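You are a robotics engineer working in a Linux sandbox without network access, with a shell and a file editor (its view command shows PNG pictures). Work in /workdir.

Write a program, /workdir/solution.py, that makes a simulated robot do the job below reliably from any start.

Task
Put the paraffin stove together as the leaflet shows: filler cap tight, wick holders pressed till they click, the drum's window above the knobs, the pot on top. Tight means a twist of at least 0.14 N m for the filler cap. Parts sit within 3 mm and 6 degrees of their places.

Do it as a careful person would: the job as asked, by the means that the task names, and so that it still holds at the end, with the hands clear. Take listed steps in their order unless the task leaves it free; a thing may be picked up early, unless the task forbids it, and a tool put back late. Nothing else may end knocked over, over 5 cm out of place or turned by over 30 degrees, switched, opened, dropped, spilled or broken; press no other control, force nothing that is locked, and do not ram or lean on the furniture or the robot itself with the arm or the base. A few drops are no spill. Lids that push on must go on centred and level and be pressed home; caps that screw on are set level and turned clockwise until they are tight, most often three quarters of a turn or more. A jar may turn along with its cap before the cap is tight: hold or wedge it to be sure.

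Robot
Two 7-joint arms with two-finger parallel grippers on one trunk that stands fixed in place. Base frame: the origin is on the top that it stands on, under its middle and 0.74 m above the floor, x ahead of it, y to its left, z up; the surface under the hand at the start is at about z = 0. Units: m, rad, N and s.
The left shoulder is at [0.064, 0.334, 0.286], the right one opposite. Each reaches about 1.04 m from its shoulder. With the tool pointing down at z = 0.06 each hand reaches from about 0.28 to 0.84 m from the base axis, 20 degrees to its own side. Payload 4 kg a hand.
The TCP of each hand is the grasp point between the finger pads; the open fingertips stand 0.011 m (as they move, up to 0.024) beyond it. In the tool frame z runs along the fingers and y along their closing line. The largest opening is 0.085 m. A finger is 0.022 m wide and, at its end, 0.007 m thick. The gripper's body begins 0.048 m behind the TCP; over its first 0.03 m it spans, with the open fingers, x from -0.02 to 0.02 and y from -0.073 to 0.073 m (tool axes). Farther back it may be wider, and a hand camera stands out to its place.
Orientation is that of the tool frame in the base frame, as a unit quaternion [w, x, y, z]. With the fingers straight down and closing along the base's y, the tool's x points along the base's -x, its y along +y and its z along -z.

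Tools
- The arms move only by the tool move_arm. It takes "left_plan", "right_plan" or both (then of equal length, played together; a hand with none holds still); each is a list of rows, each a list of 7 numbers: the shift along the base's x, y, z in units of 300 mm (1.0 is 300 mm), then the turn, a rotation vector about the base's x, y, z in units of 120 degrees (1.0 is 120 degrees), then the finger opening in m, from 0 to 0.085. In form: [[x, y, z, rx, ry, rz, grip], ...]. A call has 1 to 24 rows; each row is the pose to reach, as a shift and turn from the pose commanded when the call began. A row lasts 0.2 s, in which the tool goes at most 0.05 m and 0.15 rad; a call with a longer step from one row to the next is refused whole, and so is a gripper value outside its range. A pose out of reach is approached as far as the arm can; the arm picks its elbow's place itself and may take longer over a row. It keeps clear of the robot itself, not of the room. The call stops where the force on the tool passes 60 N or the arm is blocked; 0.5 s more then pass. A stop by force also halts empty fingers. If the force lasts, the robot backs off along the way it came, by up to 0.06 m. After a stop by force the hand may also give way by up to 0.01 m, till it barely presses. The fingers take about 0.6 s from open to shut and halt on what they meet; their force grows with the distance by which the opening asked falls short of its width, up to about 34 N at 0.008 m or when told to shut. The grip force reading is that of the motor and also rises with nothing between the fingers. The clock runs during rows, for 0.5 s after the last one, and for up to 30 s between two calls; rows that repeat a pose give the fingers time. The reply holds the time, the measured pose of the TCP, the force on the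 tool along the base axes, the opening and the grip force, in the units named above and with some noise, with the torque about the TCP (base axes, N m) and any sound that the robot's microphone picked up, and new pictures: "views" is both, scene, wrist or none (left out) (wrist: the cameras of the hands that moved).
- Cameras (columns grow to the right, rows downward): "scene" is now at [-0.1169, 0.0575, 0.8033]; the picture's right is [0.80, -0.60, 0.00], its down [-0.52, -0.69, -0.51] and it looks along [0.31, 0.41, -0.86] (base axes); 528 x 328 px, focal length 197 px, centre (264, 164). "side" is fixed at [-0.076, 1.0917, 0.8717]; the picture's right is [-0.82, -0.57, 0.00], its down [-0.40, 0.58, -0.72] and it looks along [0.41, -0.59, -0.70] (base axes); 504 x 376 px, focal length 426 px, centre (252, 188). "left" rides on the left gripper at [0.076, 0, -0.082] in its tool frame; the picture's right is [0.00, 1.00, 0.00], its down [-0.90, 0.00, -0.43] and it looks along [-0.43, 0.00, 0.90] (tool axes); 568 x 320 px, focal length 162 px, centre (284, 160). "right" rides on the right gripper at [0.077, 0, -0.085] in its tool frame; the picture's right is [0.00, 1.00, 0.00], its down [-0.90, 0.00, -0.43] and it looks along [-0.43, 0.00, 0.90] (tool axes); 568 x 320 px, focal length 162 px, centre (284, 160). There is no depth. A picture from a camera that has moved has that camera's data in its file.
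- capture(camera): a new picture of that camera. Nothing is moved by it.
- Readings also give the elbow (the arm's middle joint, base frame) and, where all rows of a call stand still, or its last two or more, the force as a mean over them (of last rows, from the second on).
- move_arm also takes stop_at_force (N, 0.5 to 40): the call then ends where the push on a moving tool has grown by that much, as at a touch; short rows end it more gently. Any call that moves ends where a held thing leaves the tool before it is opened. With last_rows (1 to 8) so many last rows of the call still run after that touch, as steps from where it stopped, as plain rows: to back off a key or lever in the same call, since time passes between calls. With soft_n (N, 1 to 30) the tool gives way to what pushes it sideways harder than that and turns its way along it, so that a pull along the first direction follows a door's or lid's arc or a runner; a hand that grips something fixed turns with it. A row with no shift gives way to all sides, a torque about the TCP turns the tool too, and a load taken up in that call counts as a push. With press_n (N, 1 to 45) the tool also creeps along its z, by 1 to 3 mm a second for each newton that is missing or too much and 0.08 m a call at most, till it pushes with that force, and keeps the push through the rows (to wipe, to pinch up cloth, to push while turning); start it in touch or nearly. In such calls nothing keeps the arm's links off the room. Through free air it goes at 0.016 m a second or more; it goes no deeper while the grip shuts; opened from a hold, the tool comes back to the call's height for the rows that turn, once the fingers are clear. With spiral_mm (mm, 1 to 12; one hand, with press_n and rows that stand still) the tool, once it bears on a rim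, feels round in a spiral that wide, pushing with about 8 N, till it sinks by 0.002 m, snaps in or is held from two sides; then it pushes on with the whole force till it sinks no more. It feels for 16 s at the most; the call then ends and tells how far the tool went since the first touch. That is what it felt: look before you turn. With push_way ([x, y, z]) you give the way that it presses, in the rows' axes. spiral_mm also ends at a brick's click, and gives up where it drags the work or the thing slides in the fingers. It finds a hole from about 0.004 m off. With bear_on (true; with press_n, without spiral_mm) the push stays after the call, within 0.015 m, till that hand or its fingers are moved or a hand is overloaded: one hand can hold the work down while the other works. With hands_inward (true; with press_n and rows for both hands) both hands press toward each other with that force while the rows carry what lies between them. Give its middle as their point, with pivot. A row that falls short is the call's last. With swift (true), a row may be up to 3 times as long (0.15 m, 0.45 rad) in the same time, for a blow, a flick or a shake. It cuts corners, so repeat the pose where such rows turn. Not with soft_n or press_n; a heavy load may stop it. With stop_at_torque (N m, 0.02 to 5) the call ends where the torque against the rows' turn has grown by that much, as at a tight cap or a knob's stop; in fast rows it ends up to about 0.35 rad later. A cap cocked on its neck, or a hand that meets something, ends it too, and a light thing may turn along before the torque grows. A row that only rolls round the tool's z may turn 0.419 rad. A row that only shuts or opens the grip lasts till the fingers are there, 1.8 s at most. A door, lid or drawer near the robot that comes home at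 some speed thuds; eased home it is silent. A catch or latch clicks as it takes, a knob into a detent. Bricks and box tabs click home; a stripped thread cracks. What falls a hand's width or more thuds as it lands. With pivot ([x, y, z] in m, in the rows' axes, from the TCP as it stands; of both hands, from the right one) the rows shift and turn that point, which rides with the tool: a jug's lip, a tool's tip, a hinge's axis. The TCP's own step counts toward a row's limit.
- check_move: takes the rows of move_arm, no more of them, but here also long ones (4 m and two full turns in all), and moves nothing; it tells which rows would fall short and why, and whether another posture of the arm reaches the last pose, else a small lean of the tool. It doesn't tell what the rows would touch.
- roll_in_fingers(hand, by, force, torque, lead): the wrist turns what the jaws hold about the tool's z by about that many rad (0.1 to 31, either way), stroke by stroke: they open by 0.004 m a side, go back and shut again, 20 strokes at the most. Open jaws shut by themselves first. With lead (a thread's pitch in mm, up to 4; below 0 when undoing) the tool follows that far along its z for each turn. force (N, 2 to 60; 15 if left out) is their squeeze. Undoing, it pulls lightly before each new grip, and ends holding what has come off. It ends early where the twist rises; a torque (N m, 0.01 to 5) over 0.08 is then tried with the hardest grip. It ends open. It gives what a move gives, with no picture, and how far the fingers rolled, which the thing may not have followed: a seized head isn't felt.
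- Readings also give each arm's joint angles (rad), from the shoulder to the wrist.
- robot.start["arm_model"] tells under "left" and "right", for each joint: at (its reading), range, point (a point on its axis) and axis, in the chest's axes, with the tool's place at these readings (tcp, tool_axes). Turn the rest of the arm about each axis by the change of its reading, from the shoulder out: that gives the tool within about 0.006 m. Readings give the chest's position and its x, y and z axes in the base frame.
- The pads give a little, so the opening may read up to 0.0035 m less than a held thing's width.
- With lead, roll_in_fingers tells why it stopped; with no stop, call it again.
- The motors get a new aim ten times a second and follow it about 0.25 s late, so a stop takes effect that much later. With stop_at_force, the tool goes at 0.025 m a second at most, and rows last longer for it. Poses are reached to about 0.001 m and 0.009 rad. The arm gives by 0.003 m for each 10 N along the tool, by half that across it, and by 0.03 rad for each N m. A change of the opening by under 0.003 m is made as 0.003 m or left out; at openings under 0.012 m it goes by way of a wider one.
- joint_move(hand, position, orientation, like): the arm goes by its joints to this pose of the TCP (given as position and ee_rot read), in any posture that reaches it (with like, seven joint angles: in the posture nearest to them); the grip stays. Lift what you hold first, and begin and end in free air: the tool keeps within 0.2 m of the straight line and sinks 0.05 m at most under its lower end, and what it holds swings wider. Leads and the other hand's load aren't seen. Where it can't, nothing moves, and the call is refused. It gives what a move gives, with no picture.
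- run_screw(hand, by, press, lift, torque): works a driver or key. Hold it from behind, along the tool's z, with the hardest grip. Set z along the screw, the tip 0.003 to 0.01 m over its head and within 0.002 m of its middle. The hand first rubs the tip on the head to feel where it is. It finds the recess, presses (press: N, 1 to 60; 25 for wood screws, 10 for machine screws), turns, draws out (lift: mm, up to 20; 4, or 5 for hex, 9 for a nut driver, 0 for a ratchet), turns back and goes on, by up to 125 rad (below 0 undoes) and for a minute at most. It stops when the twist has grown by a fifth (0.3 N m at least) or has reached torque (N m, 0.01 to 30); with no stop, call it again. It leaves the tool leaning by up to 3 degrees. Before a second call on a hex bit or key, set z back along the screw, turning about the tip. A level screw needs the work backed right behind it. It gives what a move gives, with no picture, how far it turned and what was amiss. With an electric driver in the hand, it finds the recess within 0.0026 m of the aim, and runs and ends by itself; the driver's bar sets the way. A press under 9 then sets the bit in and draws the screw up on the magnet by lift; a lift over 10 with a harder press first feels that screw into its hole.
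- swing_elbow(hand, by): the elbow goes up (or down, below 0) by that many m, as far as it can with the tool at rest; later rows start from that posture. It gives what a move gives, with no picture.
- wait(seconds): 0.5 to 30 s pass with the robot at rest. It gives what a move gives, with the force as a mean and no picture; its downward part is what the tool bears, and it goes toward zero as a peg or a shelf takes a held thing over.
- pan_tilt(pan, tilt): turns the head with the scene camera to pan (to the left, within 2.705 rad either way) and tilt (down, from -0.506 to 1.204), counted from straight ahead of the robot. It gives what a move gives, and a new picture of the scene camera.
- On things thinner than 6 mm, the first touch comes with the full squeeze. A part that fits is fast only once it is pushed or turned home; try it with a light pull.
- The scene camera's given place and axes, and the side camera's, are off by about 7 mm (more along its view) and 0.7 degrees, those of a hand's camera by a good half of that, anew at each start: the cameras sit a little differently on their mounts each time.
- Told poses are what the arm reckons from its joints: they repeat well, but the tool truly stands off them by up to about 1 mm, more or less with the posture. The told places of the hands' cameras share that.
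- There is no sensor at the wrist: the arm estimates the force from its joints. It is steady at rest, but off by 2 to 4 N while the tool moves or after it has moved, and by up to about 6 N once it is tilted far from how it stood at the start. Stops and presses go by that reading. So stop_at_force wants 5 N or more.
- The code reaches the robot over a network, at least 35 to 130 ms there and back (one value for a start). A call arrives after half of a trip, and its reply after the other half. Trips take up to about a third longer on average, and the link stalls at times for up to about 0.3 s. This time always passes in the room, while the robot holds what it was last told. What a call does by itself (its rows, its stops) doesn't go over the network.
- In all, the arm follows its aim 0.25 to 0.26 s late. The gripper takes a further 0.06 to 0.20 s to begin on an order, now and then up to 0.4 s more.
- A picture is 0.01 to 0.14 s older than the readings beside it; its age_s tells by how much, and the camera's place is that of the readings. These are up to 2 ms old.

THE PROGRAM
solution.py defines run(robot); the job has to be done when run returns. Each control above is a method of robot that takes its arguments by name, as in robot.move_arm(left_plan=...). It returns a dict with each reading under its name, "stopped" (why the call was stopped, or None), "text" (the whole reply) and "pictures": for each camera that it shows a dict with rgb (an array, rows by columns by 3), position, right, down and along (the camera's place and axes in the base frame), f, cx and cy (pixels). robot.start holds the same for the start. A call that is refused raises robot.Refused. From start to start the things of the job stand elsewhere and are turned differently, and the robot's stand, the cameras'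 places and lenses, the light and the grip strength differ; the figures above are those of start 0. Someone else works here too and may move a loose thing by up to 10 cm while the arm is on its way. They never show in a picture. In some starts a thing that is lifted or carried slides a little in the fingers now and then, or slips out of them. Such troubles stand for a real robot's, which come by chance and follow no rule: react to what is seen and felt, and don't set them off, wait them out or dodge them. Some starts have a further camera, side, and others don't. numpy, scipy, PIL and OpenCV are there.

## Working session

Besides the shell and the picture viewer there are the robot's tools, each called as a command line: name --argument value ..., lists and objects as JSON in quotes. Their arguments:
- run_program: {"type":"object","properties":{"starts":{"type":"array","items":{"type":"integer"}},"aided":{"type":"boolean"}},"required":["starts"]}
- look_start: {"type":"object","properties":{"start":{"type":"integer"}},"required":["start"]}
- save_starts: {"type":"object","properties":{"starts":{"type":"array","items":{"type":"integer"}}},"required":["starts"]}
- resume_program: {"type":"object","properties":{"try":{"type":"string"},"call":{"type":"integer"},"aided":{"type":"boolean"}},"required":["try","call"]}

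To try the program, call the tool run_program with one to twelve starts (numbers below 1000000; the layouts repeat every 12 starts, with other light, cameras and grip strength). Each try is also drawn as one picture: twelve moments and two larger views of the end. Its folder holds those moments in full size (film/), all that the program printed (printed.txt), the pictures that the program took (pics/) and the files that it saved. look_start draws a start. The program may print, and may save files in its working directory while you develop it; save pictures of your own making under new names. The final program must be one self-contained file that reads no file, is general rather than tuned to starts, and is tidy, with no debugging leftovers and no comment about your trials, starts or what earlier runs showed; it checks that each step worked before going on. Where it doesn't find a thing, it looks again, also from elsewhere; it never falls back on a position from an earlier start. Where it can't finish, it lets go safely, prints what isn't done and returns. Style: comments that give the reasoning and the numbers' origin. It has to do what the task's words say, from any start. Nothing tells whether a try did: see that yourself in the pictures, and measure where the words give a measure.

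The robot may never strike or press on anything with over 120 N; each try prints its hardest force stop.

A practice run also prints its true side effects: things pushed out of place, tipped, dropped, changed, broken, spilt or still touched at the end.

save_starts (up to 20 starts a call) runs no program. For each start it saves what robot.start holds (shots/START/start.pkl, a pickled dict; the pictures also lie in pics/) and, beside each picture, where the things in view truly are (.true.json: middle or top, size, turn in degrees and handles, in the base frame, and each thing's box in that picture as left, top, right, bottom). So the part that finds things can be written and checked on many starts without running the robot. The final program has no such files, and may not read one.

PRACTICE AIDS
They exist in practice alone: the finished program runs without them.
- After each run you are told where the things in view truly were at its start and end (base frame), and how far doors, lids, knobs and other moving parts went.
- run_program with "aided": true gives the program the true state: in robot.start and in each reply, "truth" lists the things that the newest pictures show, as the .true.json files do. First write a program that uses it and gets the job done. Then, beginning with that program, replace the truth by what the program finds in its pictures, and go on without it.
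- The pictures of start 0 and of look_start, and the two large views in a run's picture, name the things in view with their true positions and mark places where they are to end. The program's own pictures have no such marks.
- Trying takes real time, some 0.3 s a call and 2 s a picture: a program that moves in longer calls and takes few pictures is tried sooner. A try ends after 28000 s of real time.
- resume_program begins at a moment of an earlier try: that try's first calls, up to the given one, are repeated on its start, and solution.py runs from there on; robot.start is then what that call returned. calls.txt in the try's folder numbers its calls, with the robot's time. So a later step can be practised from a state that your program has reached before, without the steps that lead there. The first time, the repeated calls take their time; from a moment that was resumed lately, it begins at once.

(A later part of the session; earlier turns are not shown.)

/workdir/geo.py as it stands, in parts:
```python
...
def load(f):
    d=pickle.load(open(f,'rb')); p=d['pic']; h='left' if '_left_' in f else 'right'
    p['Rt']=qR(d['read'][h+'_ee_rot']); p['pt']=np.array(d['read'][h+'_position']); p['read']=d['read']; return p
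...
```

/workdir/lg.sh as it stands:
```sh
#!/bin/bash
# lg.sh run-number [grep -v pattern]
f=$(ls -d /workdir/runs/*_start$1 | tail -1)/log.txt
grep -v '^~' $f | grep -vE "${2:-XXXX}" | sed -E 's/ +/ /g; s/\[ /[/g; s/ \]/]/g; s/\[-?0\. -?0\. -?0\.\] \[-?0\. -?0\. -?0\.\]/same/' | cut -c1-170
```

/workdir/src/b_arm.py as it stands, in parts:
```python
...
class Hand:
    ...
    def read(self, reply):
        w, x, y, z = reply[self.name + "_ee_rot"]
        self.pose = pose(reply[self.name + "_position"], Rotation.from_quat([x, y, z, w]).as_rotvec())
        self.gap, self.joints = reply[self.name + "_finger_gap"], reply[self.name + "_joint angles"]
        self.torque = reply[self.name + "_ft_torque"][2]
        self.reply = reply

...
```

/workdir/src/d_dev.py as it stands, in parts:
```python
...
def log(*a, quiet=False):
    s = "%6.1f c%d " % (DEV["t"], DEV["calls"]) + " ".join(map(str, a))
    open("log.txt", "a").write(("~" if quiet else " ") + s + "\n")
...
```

```bash
cd /workdir; for s in 7 4; do echo "== $s"; ./lg.sh $s "mount|trays|stroke" | cut -c1-240| head -48; done; grep -E "move " runs/015_start7/log.txt | tail -9 | head -5 | cut -c1-250
```

```text
== 7
 59.4 c24 found wick holder [0.182 -0.363 0.006] 0.78 T[-1.6 1.4 0.]
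 59.4 c24 found filler cap [0.212 -0.424 0.006] 0.9 T[-2.9 0.2 -0.5]
 67.2 c27 track wick holder [0.193 -0.225 0.006] moved [-0.3 -2.3] 0.83 T[-0.7 -0.4 0.]
 71.9 c31 other flame cap [-0. -1.5] T[-0.1 -1.3 -0.9]
 78.9 c35 move r [0.227 -0.11 0.14] err [-43.9 -168.8 -0.6] F [-0.6, 2.7, 3.5] gap 0.032 q [3.1 -1. 1.6 2. 0.7 1.4 -1.3] tw -0.2 
 78.9 c36 TROUBLE the right hand did not get where it was sent (it fell short) T[-0.7 -0.7 -0.6]
 79.8 c37 move r [0.229 -0.108 0.14] err [-42.2 -167.3 -0.6] F [1.3, 1.7, 1.6] gap 0.032 q [3.1 -1.1 1.6 2. 0.8 1.4 -1.3] tw -0.2 
 79.8 c38 TROUBLE the right hand did not get where it was sent (it fell short) T[-1. -1.1 -0.6]
 80.7 c39 move r [0.23 -0.106 0.141] err [-40.8 -165.6 0.3] F [1.8, 2.7, 0.8] gap 0.032 q [3.1 -1.1 1.6 2. 0.8 1.4 -1.3] tw -0.2 
 80.7 c40 TROUBLE the right hand did not get where it was sent (it fell short) T[-0.6 -0.5 -0.7]
 81.7 c41 move r [0.231 -0.105 0.141] err [-39.8 -163.9 0.1] F [-0.3, 3.1, 2.4] gap 0.032 q [3.1 -1. 1.6 2. 0.8 1.4 -1.3] tw -0.3 
 81.7 c42 TROUBLE the right hand did not get where it was sent (it fell short) T[-0.5 -0.6 0.1] tilt 1
 82.6 c43 move r [0.232 -0.104 0.141] err [-38.3 -162.7 0.] F [0.6, 3.0, 0.3] gap 0.032 q [3.1 -1.1 1.6 2. 0.8 1.4 -1.3] tw -0.3 
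 82.6 c44 TROUBLE the right hand did not get where it was sent (it fell short) T[-1. -0.4 -0.] tilt 1
 88.2 c45 END real 68 s, cpu 14 s
== 4
 51.6 c20 found grate [0.812 0.036 0.006] 0.8 T[-2.2 -1.9 0.] yaw 0.7
 61.4 c24 found wick holder [0.22 0.109 0.006] 0.82 T[-2.7 0.6 0.]
 61.4 c24 found wick holder [0.29 0.111 0.006] 0.79 T[-3. 0.9 0.]
 61.4 c24 found wick holder [0.151 0.106 0.006] 0.76 T[-2.5 -0.8 0.]
 61.4 c24 found flame cap [0.153 0.031 0.006] 0.7 T[-1.7 -0.7 -0.9]
 61.4 c24 found flame cap [0.292 0.036 0.006] 0.87 T[-1.7 1. -0.9]
 61.4 c24 found filler cap [0.093 0.07 0.006] 0.88 T[-2.7 -1.2 -0.5]
 71.8 c29 other wick holder [1.8 0.] T[-0.9 0.6 0.]
 71.8 c29 other wick holder [1.8 0.] T[-0.7 -0.8 0.]
 71.8 c29 other flame cap [1.9 -0.] T[0.2 1. -0.9]
 82.0 c36 hold [0.49, 0.54, 0.45] [-0.8 0.3 0.1] [0.8 -0.7 -0.1] T[-1. 1.2 0.2] L[1. -0.6 14.7]
 107.4 c55 other wick holder [-0.5 1.1] T[-1.4 1.7 0.]
 114.8 c60 hold [0.9, 0.78] same T[-1.5 -0.5 -0.2] L[2.2 0.1 14.6]
 117.5 c64 hold [0.73, 0.68] same T[-1.4 -0.9 0.] L[2.3 -0.3 14.8]
 127.6 c70 inspect wick holder [0. -0.] turn 0.0 0.7 T[-0.4 -1.8 0.]
 136.4 c74 other flame cap [2.1 1.5] T[0.7 0.8 -0.9]
 136.4 c74 other filler cap [1.3 0.3] T[-1.4 -0.9 -0.5]
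 149.1 c83 hold [0.82, 0.85] [0.1 1.2 -0.5] [-0.5 -0.1 -0.1] T[-0.9 -0.8 -0.] L[-0.3 -0.2 14.4]
 150.8 c86 hold [1.03, 0.9] same T[-1.2 -1.2 -0.1] tilt 1 L[-0.3 -0.7 14.3]
 159.7 c90 move l [0.511 0.016 0.077] err [-1.1 1. -2.8] F [-1.6, 0.8, 0.3] gap 0.0468 q [0.2 0.8 -0.6 1.6 0.7 0.7 -0.4] tw -0.1 
 162.2 c93 inspect wick holder [-0.1 -0.1] turn 0.0 0.78 T[-0.9 -1.2 0.]
 181.4 c109 hold [0.68, 0.63, 0.51] same T[-2. -0.5 -0.] L[2.2 0.2 20.1]
 186.3 c113 inspect filler cap [0.8 0.] turn 0.0 0.59 T[-0.6 -1.3 -0.5]
 207.3 c122 move l [0.418 0.01 0.096] err [0.6 -2.6 -1.9] F [-0.5, 1.1, -0.7] gap 0.048 q [0.5 0.7 -0.4 1.7 0.3 0.8 -1.4] tw 1.1 
 249.1 c141 move l [0.418 0.009 0.096] err [0.6 -3. 0.9] F [-1.1, 0.3, 0.1] gap 0.048 q [0.5 0.7 -0.4 1.7 0.3 0.8 -1.4] tw 1.1 
 303.8 c167 turn 51 890 True -0.11 0.16 yaw 43.0 z 0.062 T[-0.1 -1.4 0.] yaw 1.0
 311.4 c173 turn 20 910 False 0.27 0.22 yaw 32.0 z 0.062 T[-0. -1.3 0.] yaw 1.0
 319.1 c177 other pot [0.4 -1.4] T[-0.3 -1.9 0.]
 338.9 c194 inspect flame cap [0.5 0.8] turn 0.0 0.91 T[-1.1 -1.2 -0.9]
 346.9 c200 other flame cap [-1.3 -1.] T[-0.6 -0.2 -0.9]
 357.0 c207 hold [0.86, 0.89] [-0.5 0.9 -0.] [-0.1 -0.4 0.] T[-0.3 -1.6 -0.5] L[0.3 -0.6 18.1]
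 359.7 c211 hold [1.06, 0.95] same T[-0.4 -1.6 0.1] L[0.4 -0.6 18.7]
 365.7 c215 inspect flame cap [-0.6 -0.5] turn 0.0 0.91 T[-0.6 -1.4 -0.9]
 382.4 c228 hold [0.8, 0.95] [-0.1 0.9 0.3] [-0. -0.1 0.] T[-1.2 -0.7 -1.2] L[0.8 -0.5 18.]
 390.1 c235 inspect flame cap [-1.2 0.3] turn 0.0 0.95 T[-1.5 -0.9 -0.9]
 427.1 c249 other grate [3.3 3.2] T[1.1 1.3 0.] yaw -0.1
 427.1 c249 window False 94.0 T[0.5 -0.4 0.] yaw -123.0
 427.1 c249 look [0.954 -0.115 0.066] 0.17 27.2
 432.0 c251 window False 94.0 T[0.5 -0.4 -0.] yaw -123.0
 432.0 c251 look [0.954 -0.115 0.066] 0.17 27.2
 435.0 c253 window False 94.0 T[0.5 -0.4 -0.] yaw -123.0
 435.0 c253 look [0.954 -0.115 0.066] 0.17 27.2
 437.9 c255 window False 94.0 T[0.5 -0.4 -0.] yaw -123.0
 437.9 c255 plan drum right 7.2 lean 30
 442.5 c258 track drum [0.88 -0.102 0.006] moved [-5. 18.6] 0.92 T[1.5 1.3 -0.] yaw -123.0
 442.5 c258 look [0.949 -0.097 0.066] 0.17 27.2
 445.9 c260 window False -82.0 T[1.5 1.3 -0.] yaw 61.0
 450.8 c262 track drum [0.879 -0.104 0.006] moved [-0.3 -2.2] 0.65 T[1.2 -0.9 -0.] yaw 61.0
~  71.9 c30 move r [ 0.197 -0.224  0.039] err [ 0.4 -0.1  0.4] F [1.8, 3.8, 3.8] gap 0.0552 q [ 3.1 -0.8  2.3  2.4  0.8  0.7 -1. ] tw -0.0 {'stop_at_force': 12} 
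~  73.9 c32 move r [ 0.197 -0.224  0.039] err [ 0.1 -0.1  0. ] F [1.0, 2.9, 3.5] gap 0.032 q [ 3.1 -0.8  2.3  2.4  0.8  0.7 -1. ] tw -0.0  
~  75.7 c34 move r [ 0.197 -0.223  0.103] err [-0.2  0.2 -0.3] F [-1.7, 4.0, 3.3] gap 0.032 q [ 2.9 -0.6  2.   2.4  0.6  0.9 -0.8] tw -0.1  
   78.9 c35 move r [ 0.227 -0.11   0.14 ] err [ -43.9 -168.8   -0.6] F [-0.6, 2.7, 3.5] gap 0.032 q [ 3.1 -1.   1.6  2.   0.7  1.4 -1.3] tw -0.2  
   79.8 c37 move r [ 0.229 -0.108  0.14 ] err [ -42.2 -167.3   -0.6] F [1.3, 1.7, 1.6] gap 0.032 q [ 3.1 -1.1  1.6  2.   0.8  1.4 -1.3] tw -0.2  
```

```bash
cd /workdir; grep -E "move r" runs/015_start7/log.txt | head -19 | sed -E 's/ +/ /g; s/err.*gap [0-9.]+//' | cut -c1-110; echo; grep -E "move r|TROUBLE|CHECK|put|plan d" runs/015_start4/log.txt | tail -32 | sed -E 's/ +/ /g; s/F .*gap [0-9.]+//' | cut -c1-190; python3 - <<'E'
import pickle,numpy as np
d=pickle.load(open('/workdir/shots/7/start.pkl','rb'))
print(d['arm_model']['right']['range'])
import re,glob
for f in sorted(glob.glob('/workdir/runs/01[35]_*/log.txt')):
    Q=np.array([[float(x) for x in m.split()] for m in re.findall(r' q \[([^\]]*)\]',open(f).read())])
    print(f[14:26],Q.min(0),Q.max(0))
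E
```

```text
~ 14.2 c3 move r [ 0.227 -0.621 0.36 ]  q [-0.2 0.1 1. 1.7 -0. 1.5 0.1] tw 0.0 
~ 23.2 c6 move r [ 0.242 -0.09 0.261]  q [ 0.6 -0.1 -0.3 2.1 -0. 0.9 -0. ] tw -0.1 
~ 27.7 c8 move r [ 0.299 -0.048 0.235]  q [ 0.5 0.2 -0.3 1.9 -0.1 1. 1.6] tw 1.6 
~ 30.4 c10 move r [ 0.296 -0.034 0.124]  q [ 0.6 0.4 -0.2 2. -0.1 0.7 1.6] tw 1.7 
~ 36.8 c12 move r [0.19 0.031 0.136]  q [ 1.6 0.4 0.5 2. -0.3 0.8 -1.1] tw -1.5 
~ 37.9 c13 move r [0.186 0.034 0.136]  q [ 1.7 0.4 0.6 2. -0.3 0.8 -1.3] tw -1.6 
~ 40.7 c15 move r [0.198 0.029 0.246]  q [ 1.7 0.3 0.7 1.8 -0.2 1.1 -1.3] tw -1.6 
~ 44.6 c17 move r [0.303 0.315 0.196]  q [ 1.4 0.9 0.4 0.8 -0.2 1.3 -0.6] tw -0.8 
~ 48.0 c19 move r [0.39 0.281 0.197]  q [ 1. 0.9 0.1 0.7 -0.2 1.3 0.8] tw 0.7 
~ 55.6 c21 move r [ 0.277 -0.274 0.197]  q [ 1.2 -0.2 0.7 2.4 0.4 0.8 -1.3] tw -1.1 
~ 59.4 c23 move r [ 0.292 -0.366 0.196]  q [ 1.5 -0.8 1.1 2.4 0.7 1.1 -0.1] tw 1.2 
~ 67.2 c25 move r [ 0.196 -0.221 0.104]  q [ 2.9 -0.6 2. 2.4 0.6 0.9 -0.8] tw -0.1 
~ 69.0 c28 move r [ 0.197 -0.223 0.074]  q [ 3. -0.7 2.1 2.4 0.7 0.8 -0.9] tw -0.0 
~ 71.9 c30 move r [ 0.197 -0.224 0.039]  q [ 3.1 -0.8 2.3 2.4 0.8 0.7 -1. ] tw -0.0 {'stop_at_force': 12} 
~ 73.9 c32 move r [ 0.197 -0.224 0.039]  q [ 3.1 -0.8 2.3 2.4 0.8 0.7 -1. ] tw -0.0 
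~ 75.7 c34 move r [ 0.197 -0.223 0.103]  q [ 2.9 -0.6 2. 2.4 0.6 0.9 -0.8] tw -0.1 
 78.9 c35 move r [ 0.227 -0.11 0.14 ]  q [ 3.1 -1. 1.6 2. 0.7 1.4 -1.3] tw -0.2 
 79.8 c37 move r [ 0.229 -0.108 0.14 ]  q [ 3.1 -1.1 1.6 2. 0.8 1.4 -1.3] tw -0.2 
 80.7 c39 move r [ 0.23 -0.106 0.141]  q [ 3.1 -1.1 1.6 2. 0.8 1.4 -1.3] tw -0.2 

~ 521.5 c312 put 0.4 twist -0.9
 526.4 c313 move r [ 0.518 -0.07 0.243] err [ 2.6 2.1 -0.9]  q [ 1.1 1.2 2. 1.3 1.8 -2. -3.1] tw -0.8 
 526.4 c314 TROUBLE the right hand did not get where it was sent (it fell short) T[0.7 0.6 0.7] yaw 0.1
~ 526.4 c314 put 0.1 twist -0.9
~ 527.6 c315 move r [ 0.517 -0.073 0.242] err [ 1.2 -0.4 -1.7]  q [ 1.1 1.3 2. 1.3 1.8 -2. -3.1] tw -0.8 
 527.6 c316 TROUBLE the right hand did not get where it was sent (it fell short) T[ 0.8 0.7 -0. ] yaw 0.1
~ 527.6 c316 put 0.1 twist -0.9
 528.9 c317 move r [ 0.515 -0.075 0.242] err [-0.7 -2.9 -2. ]  q [ 1.1 1.3 2. 1.4 1.8 -2. -3.1] tw -0.8 
 528.9 c319 CHECK right hand would fall short: row 1 (row 1: joint 6, 7 at its end (1 is at the shoulder); short by 0.033 m and 0.035 rad; another posture of the arm reaches the last pose)
~ 528.9 c319 put 4.1 twist -0.9
 530.1 c320 move r [ 0.515 -0.076 0.242] err [-1.6 -3.8 -1.8]  q [ 1.1 1.2 2. 1.4 1.8 -2. -3.1] tw -0.8 
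 530.1 c322 CHECK right hand would fall short: row 1 (row 1: joint 6, 7 at its end (1 is at the shoulder); short by 0.022 m and 0.017 rad; another posture of the arm reaches the last pose)
 530.1 c322 put 8.1 twist -0.9
 531.4 c323 move r [ 0.514 -0.077 0.242] err [-2.7 -4.6 -2.2]  q [ 1.1 1.3 2. 1.4 1.8 -2.1 -3.1] tw -0.8 
 531.4 c325 CHECK right hand would fall short: row 1 (row 1: joint 6, 7 at its end (1 is at the shoulder); short by 0.022 m and 0.017 rad; another posture of the arm reaches the last pose)
 531.4 c325 put 12.0 twist -0.9
 532.6 c326 move r [ 0.513 -0.078 0.242] err [-3.4 -5.8 -2.3]  q [ 1.1 1.3 2. 1.4 1.8 -2.1 -3.1] tw -0.8 
 532.6 c328 CHECK right hand would fall short: row 1 (row 1: joint 6, 7 at its end (1 is at the shoulder); short by 0.033 m and 0.035 rad; another posture of the arm reaches the last pose)
 532.6 c328 put 16.0 twist -0.9
 533.9 c329 move r [ 0.513 -0.079 0.242] err [-3.9 -6.2 -2.6]  q [ 1.1 1.3 2. 1.4 1.8 -2. -3.1] tw -0.8 
 533.9 c331 CHECK right hand would fall short: row 1 (row 1: joint 6, 7 at its end (1 is at the shoulder); short by 0.033 m and 0.035 rad; another posture of the arm reaches the last pose)
 533.9 c331 put 20.0 twist -0.9
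 534.9 c332 move r [ 0.513 -0.079 0.242] err [-3.8 -6.5 -2.7]  q [ 1.1 1.3 2. 1.4 1.8 -2. -3.1] tw -0.8 
 534.9 c334 CHECK right hand would fall short: row 1 (row 1: joint 6, 7 at its end (1 is at the shoulder); short by 0.033 m and 0.035 rad; another posture of the arm reaches the last pose)
 534.9 c334 put 24.0 twist -0.9
 535.9 c335 move r [ 0.512 -0.08 0.242] err [-4.1 -8. -2.6]  q [ 1.1 1.3 2. 1.4 1.8 -2. -3.1] tw -0.8 
 535.9 c337 CHECK right hand would fall short: row 1 (row 1: joint 6, 7 at its end (1 is at the shoulder); short by 0.033 m and 0.035 rad; another posture of the arm reaches the last pose)
 535.9 c337 put 128.0 twist -0.9
 535.9 c338 TROUBLE the drum can't be seated as it is held T[0.3 0.5 0.9] yaw -0.0 tilt 1
 535.9 c338 put 128.0 twist -0.9
 535.9 c339 TROUBLE the drum can't be seated as it is held T[0.3 0.5 0.9] yaw -0.0 tilt 1
 537.9 c340 move r [ 0.512 -0.081 0.253] err [ 268.8 504.8 -157.2]  q [ 1.1 1.2 2. 1.4 1.8 -2.1 -3.1] tw -0.8 
[[-3.05433, 3.05433], [-2.19911, 2.19911], [-3.05433, 3.05433], [0.03491, 2.53073], [-3.05433, 3.05433], [-2.04204, 2.04204], [-3.05433, 3.05433]]
013_start1/l [-1.7 -0.8 -1.8  0.9 -1.5  0.5 -1.8] [0.6 0.9 1.  2.4 0.6 1.5 1.9]
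013_start2/l [-0.3 -0.2 -0.4  0.6 -0.9 -0.6 -1.4] [1.8 1.1 1.1 2.5 0.5 1.5 1.6]
015_start10/ [-2.3 -0.7 -2.2  1.  -0.8 -0.5 -2.2] [0.8 1.3 1.3 2.4 0.9 1.5 1.8]
015_start11/ [-1.6 -0.5 -1.7  0.7 -0.6  0.4 -1.6] [1.3 1.2 0.3 2.4 0.8 1.5 1.9]
015_start3/l [-1.9 -0.8 -1.6  0.8 -1.5  0.3 -1.6] [0.5 0.9 1.  2.4 1.1 1.5 1.5]
015_start4/l [-1.  -0.1 -1.4  0.7 -0.  -2.1 -3.1] [1.6 1.5 2.  2.4 2.3 1.6 1.2]
015_start5/l [-1.3 -0.3 -1.   1.  -0.8  0.1 -1.8] [1.2 0.9 1.  2.4 1.  1.5 1.7]
015_start7/l [-0.4 -1.1 -0.3  0.7 -0.3  0.7 -1.3] [3.1 0.9 2.3 2.4 0.8 1.8 1.6]
```

```bash
cd /workdir; cat build.sh; wc -l src/*; cat src/b_arm.py
```

```text
#!/bin/bash
# build.sh dev | final
cd /workdir
if [ "$1" = dev ]; then cat src/a_vision.py src/b_arm.py src/c_job.py src/d_dev.py > solution.py
else cat src/a_vision.py src/b_arm.py src/c_job.py | grep -v '#DEV$' > solution.py; fi
python3 -m py_compile solution.py && wc -l solution.py
  659 src/a_vision.py
  289 src/b_arm.py
  509 src/c_job.py
   62 src/d_dev.py
 1519 total


# ---------------------------------------------------------------- arms

UPPER_ARM, FOREARM, HAND = 0.421, 0.3145, 0.3095      # from robot.start["arm_model"]
OPEN = 0.085
YAWS = rad(np.arange(0, 360, 10))


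def facing(yaw, lean):
    """The tool pointing down, camera toward -x, leant about its closing line, then turned.

    A lean below zero lifts the camera over what the fingers hold.
    """
    return upright((0, 0, 0), yaw) @ pose(turn=(0, np.pi - lean, 0))


def raised(T, height):
    T = np.array(T)
    T[..., 2, 3] += height
    return T


def eased(length):
    """Shares of a way of so many full rows, with a soft start and end so that a load is not jerked."""
    n = int(np.ceil(length))
    steps = np.array([0.35, 0.7] + [1.0] * (n - 2) + [0.7, 0.35] if length > 0.6 else [1.0])
    return np.cumsum(steps) / steps.sum()


def line(a, b, step=0.04):
    """Poses on the straight way from a to b, within a row's limits of 0.05 m and 0.15 rad."""
    shift, turn = b[:3, 3] - a[:3, 3], turn_of(b @ inv(a))
    return [pose(a[:3, 3] + t * shift, t * turn) @ pose(turn=turn_of(a))
            for t in eased(max(norm(shift) / step, norm(turn) / 0.12))]


def hand_points(gap):
    """Points over the fingers, the palm, the camera and the wrist, in the tool frame."""
    camera = [((0.035, -0.03, -0.125), (0.105, 0.03, -0.066))]
    points = []
    for low, high in np.vstack([finger_boxes(gap), camera]):
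        box = grid(*[np.linspace(a, b, 2 + int((b - a) / 0.018)) for a, b in zip(low, high)])
        points.append(box[((box == low) | (box == high))[:, :2].any(1) | (box[:, 2] == high[2])])
    ring = 0.047 * radial(np.arange(10) * np.pi / 5)
    return np.vstack(points + [ring - z * UP for z in np.linspace(0.13, HAND + 0.04, 7)])


def body_points(thing):
    """Points round a thing's foot, middle and top, in its own frame."""
    ring = thing.shape.radius * radial(np.arange(16) * np.pi / 8)
    return np.vstack([k * ring + z * thing.shape.height * UP for k, z in ((0.5, 0), (1, 0), (1, 0.5), (1, 1))])


class Hand:
    """One arm: its readings, its camera's mount, a model of its reach and its moves."""

    def __init__(self, robot, name):
        start = robot.start
        self.robot, self.name = robot, name
        self.side = 1 if name == "right" else -1
        self.shoulder = np.add(start["arm_model"][name]["point"][1], start["chest position"])
        self.read(start)
        self.mount = inv(self.pose) @ told_pose(start["pictures"][name])
        self.calibrated = False
        self.order, self.held = OPEN, None      # the opening last asked for; the thing in the fingers

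    def read(self, reply):
        w, x, y, z = reply[self.name + "_ee_rot"]
        self.pose = pose(reply[self.name + "_position"], Rotation.from_quat([x, y, z, w]).as_rotvec())
        self.gap, self.joints = reply[self.name + "_finger_gap"], reply[self.name + "_joint angles"]
        self.torque = reply[self.name + "_ft_torque"][2]
        self.reply = reply

    def call(self, tool, **arguments):
        try:
            return getattr(self.robot, tool)(**arguments)
        except self.robot.Refused as refusal:
            raise Trouble(f"{tool} was refused: {refusal}") from refusal

    def view(self):
        return View(self.call("capture", camera=self.name)["pictures"][self.name], self)

    def posture(self, T):
        """Elbow, wrist, the wrist's bend and its twist (0 with the camera outward) for tool poses."""
        y, z = T[..., :3, 1], T[..., :3, 2]
        wrist = T[..., :3, 3] - HAND * z
        v = wrist - self.shoulder
        reach, azimuth = norm(v, axis=-1), np.arctan2(v[..., 1], v[..., 0])
        rise = np.arcsin(v[..., 2] / reach) + np.arccos(
            np.clip((UPPER_ARM ** 2 + reach ** 2 - FOREARM ** 2) / (2 * UPPER_ARM * reach), -1, 1))
        elbow = self.shoulder + UPPER_ARM * (np.cos(rise)[..., None] * radial(azimuth) + np.sin(rise)[..., None] * UP)
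        forearm, level = unit(wrist - elbow), radial(azimuth + np.pi / 2)
        hinge = np.cross(forearm, z)
        hinge = hinge * np.sign((hinge * level).sum(-1))[..., None] + 0.1 * level   # stays defined when straight
        twist = np.arctan2((np.cross(hinge, y) * z).sum(-1), -(hinge * y).sum(-1))
        return elbow, wrist, np.arccos(np.clip((forearm * z).sum(-1), -1, 1)), twist

    def twist(self):
        """The wrist's twist now, on that side of its dead zone where the last joint really is."""
        joint = self.side * self.joints[6]
        return joint + wrap(self.posture(self.pose)[3] - joint)

    def strain(self, T):
        """How near tool poses come to the arm's limits: 0 at ease, about 9 at the last usable pose.

        The wrist can be 0.244 to 0.735 m from the shoulder, bend by 2.04 and twist by 3.05 rad.
        """
        _, wrist, bend, twist = self.posture(T)
        reach = norm(wrist - self.shoulder, axis=-1)
        excess = [(reach - 0.69) / 0.01, (0.285 - reach) / 0.01, (bend - 1.65) / 0.1, (np.abs(twist) - 2.0) / 0.25]
        return (np.maximum(excess, 0) ** 2).sum(0) + 0.05 * twist ** 2

    def rows(self, poses):
        return [[*((T[:3, 3] - self.pose[:3, 3]) / 0.3).tolist(),
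                 *(turn_of(T @ inv(self.pose)) / rad(120)).tolist(), float(self.order)] for T in poses]

    def reaches(self, T):
        reply = self.call("check_move", **{self.name + "_plan": self.rows([T])})
        return self.name + " hand would fall short" not in reply

    def move(self, poses, gap=None, rest=1, **options):
        """Goes through the poses; returns why it was stopped, if it was.  Notices a lost load."""
        self.order = self.order if gap is None else gap
        poses = list(poses)
        while poses:
            turns = np.cumsum([norm(turn_of(b @ inv(a))) for a, b in zip([self.pose] + poses, poses)])
            n = max(1, min(24 - rest, int(np.sum(turns < 2.8))))      # a row's turn must stay under half a turn
            chunk, poses = poses[:n], poses[n:]
            self.read(self.call("move_arm", **{self.name + "_plan": self.rows(chunk + chunk[-1:] * rest)}, **options))
            log_move(self, chunk[-1], options)  #DEV
            if self.held and self.gap < 0.5 * GRIPS[self.held.kind].width:
                part, self.held = self.held, None
                part.attach(None)
                raise Trouble(f"the {part.kind} slipped out of the fingers")
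            if self.reply["stopped"] or poses and norm(self.pose[:3, 3] - chunk[-1][:3, 3]) > 0.008:
                return self.reply["stopped"] or "the arm fell short"
        return None

    def grip(self, gap):
        self.move([self.pose], gap, rest=0)

    def shift(self, goal, gap=None, step=0.04):
        """Goes straight to a pose.  A second go takes out what friction, or a press before, left over."""
        self.move(line(self.pose, goal, step), gap)
        if 0.0007 < norm(self.pose[:3, 3] - goal[:3, 3]) < 0.02:
            self.move([goal])
        if norm(self.pose[:3, 3] - goal[:3, 3]) > 0.008:
            raise Trouble(f"the {self.name} hand did not get where it was sent")

    def lower(self, goal):
        """Goes gently toward a pose till it touches; returns the height left.

        The force reading wanders by up to 6 N in motion, so a touch is 12 N.
        """
        self.move(line(self.pose, goal, 0.005), stop_at_force=12)
        return self.pose[2, 3] - goal[2, 3]


# ---------------------------------------------------------------- planning

class Room:
    """The things, what else stands on the table, and what poses and ways cost among them."""

    CELL, CORNER, SIZE = 0.01, np.array([-0.5, -1.2, 0.0]), (181, 241, 41)
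    TALLEST = 0.30      # what is not seen to be free counts as a little taller than the leaflet

    def __init__(self, hands):
        self.hands, self.things, self.failures = hands, [], []
        self.heights = np.full(self.SIZE[:2], self.TALLEST)
        self.cells = grid(*map(np.arange, self.SIZE[:2]), [0]).reshape(*self.SIZE[:2], 3) * self.CELL + self.CORNER
        self.carve([])

    def carve(self, views):
        """Lowers the height map wherever a picture shows table or tray behind it."""
        for view in views:
            ground = np.maximum(view.colour("table"), view.colour("tray"))
            ground = cv2.morphologyEx(ground, cv2.MORPH_CLOSE, np.ones((3, 3)))
            # Small patches are drawings on the leaflet; the erosion allows for the camera's error.
            _, labels, stats, _ = cv2.connectedComponentsWithStats(cv2.erode(ground, np.ones((5, 5))).astype(np.uint8))
            ground = ((labels > 0) & (stats[labels, cv2.CC_STAT_AREA] > 2500)).astype(np.float32)
            for z in np.arange(0, self.TALLEST, 0.02):
                free = sample(ground, view.project(self.cells + z * UP)) > 0.5
                self.heights[free] = np.minimum(self.heights[free], z)
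        for thing in self.things:       # these have their own models, and will move
            if thing.parent is None:
                at_foot = apply(inv(thing.pose), self.cells + (thing.place[2] + 0.004) * UP)
                self.heights[(thing.shape.distance(at_foot) < 0.05) | (norm(at_foot, axis=-1) < 0.07)] = 0
        solid = np.arange(self.SIZE[2]) * self.CELL < self.heights[..., None] - 0.015
        self.gaps = distance_transform_edt(~solid).astype(np.float32) * self.CELL - self.CELL

    def posts(self, hand):
        """The robot's own parts that this hand must keep off, as (end, end, radius)."""
        posts = [(np.zeros(3), 0.9 * UP, 0.04)]
        for h in self.hands:
            posts.append((h.shoulder * [1, 1, 0], h.shoulder, 0.055))
            if h is not hand:
                elbow, wrist = h.posture(h.pose)[:2]
                posts += [(h.shoulder, elbow, 0.08), (elbow, wrist, 0.08), (wrist, h.pose[:3, 3], 0.12)]
        return posts

    def clearance(self, hand, poses, own, skip=None):
        """For each tool pose, the least distance of its points `own` from anything but `skip`."""
        points = np.einsum("nij,pj->npi", poses[:, :3, :3], own) + poses[:, None, :3, 3]
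        index = np.clip(np.round((points - self.CORNER) / self.CELL).astype(int), 0, np.array(self.SIZE) - 1)
        gaps = np.minimum(self.gaps[index[..., 0], index[..., 1], index[..., 2]], points[..., 2] - 0.002)
        for thing in self.things:
            if thing is not skip and not isinstance(thing.parent, Hand):
                local = apply(inv(thing.pose), points)
                near = norm(local - thing.shape.height / 2 * UP, axis=-1) < thing.shape.radius + 0.08
                gaps[near] = np.minimum(gaps[near], thing.shape.distance(local[near]))
        elbow, wrist = hand.posture(poses)[:2]
        forearm = elbow[:, None] + np.linspace(0, 1, 5)[:, None] * (wrist - elbow)[:, None]
        least = gaps.min(1)
        for a, b, radius in self.posts(hand):
            for some, girth in ((points[:, ::2], 0.0), (forearm, 0.045)):
                t = np.clip((some - a) @ (b - a) / ((b - a) @ (b - a)), 0, 1)
                least = np.minimum(least, norm(some - a - t[..., None] * (b - a), axis=-1).min(1) - radius - girth)
        return least

    def cost(self, hand, poses, gap, lift=0.0, want=0.012, skip=None):
        """What tool poses cost that are reached from `lift` above; over about 12 they are no good."""
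        flat = poses.reshape(-1, 4, 4)
        cost = np.maximum(hand.strain(flat), hand.strain(raised(flat, lift)))
        for name, T in self.failures:       # what failed is tried again only for want of anything else
            alike = (norm(flat[:, :3, 3] - T[:3, 3], axis=1) < 0.03) & (norm(flat - T, axis=(1, 2)) < 0.5)
            cost += 4 * alike * (name == hand.name)
        usable = cost < 25
        if usable.any():
            gaps = self.clearance(hand, flat[usable], hand_points(gap), skip)
            cost[usable] += (3.5 * np.maximum(1 - gaps / want, 0)) ** 2 + 30 * (gaps < 0)
        return np.where(usable, cost, cost + 100).reshape(poses.shape[:-2])

    def route(self, hand, goal, gap):
        """Poses to the goal: up, across and down, as low as is safe, straight or round the shoulder."""
        start, own = hand.pose, hand_points(gap)
        if hand.held:
            own = np.vstack([own, apply(hand.held.local, body_points(hand.held))])
        ends = np.array([start[:3, 3], goal[:3, 3]]) - hand.shoulder
        radii, azimuths = norm(ends[:, :2], axis=1), np.arctan2(ends[:, 1], ends[:, 0])
        # The tool turns the way that keeps the wrist out of its dead zone.
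        yaws = [yaw_of(T @ facing(0, 0)) for T in (start, goal)]
        wrists = np.array([hand.posture(T)[1] for T in (start, goal)]) - hand.shoulder
        about = hand.posture(goal)[3] - hand.twist() + np.diff(np.arctan2(wrists[:, 1], wrists[:, 0]))[0]
        turn = about + wrap(yaws[1] - yaws[0] - about)
        lean = turn_of(upright((0, 0, 0), -turn) @ goal @ inv(start))
        best = None
        for cruise in (0, 0.14, 0.17, 0.20, 0.24, 0.28, 0.32, 0.36, 0.41):
            first, last = (raised(T, max(cruise - T[2, 3], 0)) for T in (start, goal))
            climb = first[2, 3] - start[2, 3] + last[2, 3] - goal[2, 3]
            if cruise and not climb or best and best[0] < 6 * climb:
                continue
            for bow in (0, 1):
                way = np.hypot(np.ptp(radii), radii.max() * np.ptp(azimuths)) if bow else norm(np.diff(ends, axis=0))
                across = []
                for t in eased(max(np.hypot(way, last[2, 3] - first[2, 3]) / 0.04, (abs(turn) + norm(lean)) / 0.125)):
                    place = first[:3, 3] + t * (last[:3, 3] - first[:3, 3])
                    if bow:
                        place[:2] = (hand.shoulder + radii @ [1 - t, t] * radial(azimuths @ [1 - t, t]))[:2]
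                    across.append(upright(place, t * turn) @ pose(turn=t * lean) @ pose(turn=turn_of(start)))
                poses = np.array([first] + across)
                strain = np.maximum(hand.strain(poses).max() - hand.strain(np.array([start, goal])).max(), 0)
                gaps = self.clearance(hand, poses, own).min()
                cost = strain + (3.5 * max(1 - gaps / 0.03, 0)) ** 2 + 50 * (gaps < 0.003) + 6 * climb + 0.3 * bow
                if best is None or cost < best[0]:
                    legs = [line(a, b) if norm(a - b) > 1e-6 else [] for a, b in ((start, first), (last, goal))]
                    best = cost, legs[0] + across + legs[1]
                    info = cruise, bow, round(float(gaps), 3), round(float(strain), 1), round(turn, 2)  #DEV
        log("route", hand.name, round(float(best[0]), 1), info, quiet=best[0] < 4)  #DEV
        if best[0] > 50:
            raise Trouble(f"there is no free way for the {hand.name} hand")
        return best[1]

    def go(self, hand, goal, gap=None):
        stopped = hand.move(self.route(hand, goal, hand.gap if gap is None else max(gap, hand.gap)), gap)
        if stopped or norm(hand.pose[:3, 3] - goal[:3, 3]) > 0.01 or norm(turn_of(hand.pose @ inv(goal))) > 0.08:
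            self.failures.append((hand.name, goal))
            raise Trouble(f"the {hand.name} hand did not get where it was sent ({stopped or 'it fell short'})")

    def lookout(self, hand, target, distance, way=-UP, twist=None):
        """The cost and the tool pose from which the camera best sees a target along a way."""
        poses = np.array([facing(yaw, lean) for lean in rad(np.arange(-50, 41, 10)) for yaw in YAWS])
        # The target is to lie 19 degrees above the picture's middle, clear of the fingers.
        ray = poses[:, :3, :3] @ hand.mount[:3, :3] @ [0, -0.33, 0.944]
        poses[:, :3, 3] = target - distance * ray - poses[:, :3, :3] @ hand.mount[:3, 3]
        cost = self.cost(hand, poses, OPEN, want=0.035) + (np.arccos(np.clip(ray @ way, -1, 1)) / 0.3) ** 2
        turned = hand.posture(poses)[3] - (hand.twist() if twist is None else twist)
        cost += (0.1 if twist is None else 1.0) * turned ** 2
        return cost.min(), poses[cost.argmin()]
```

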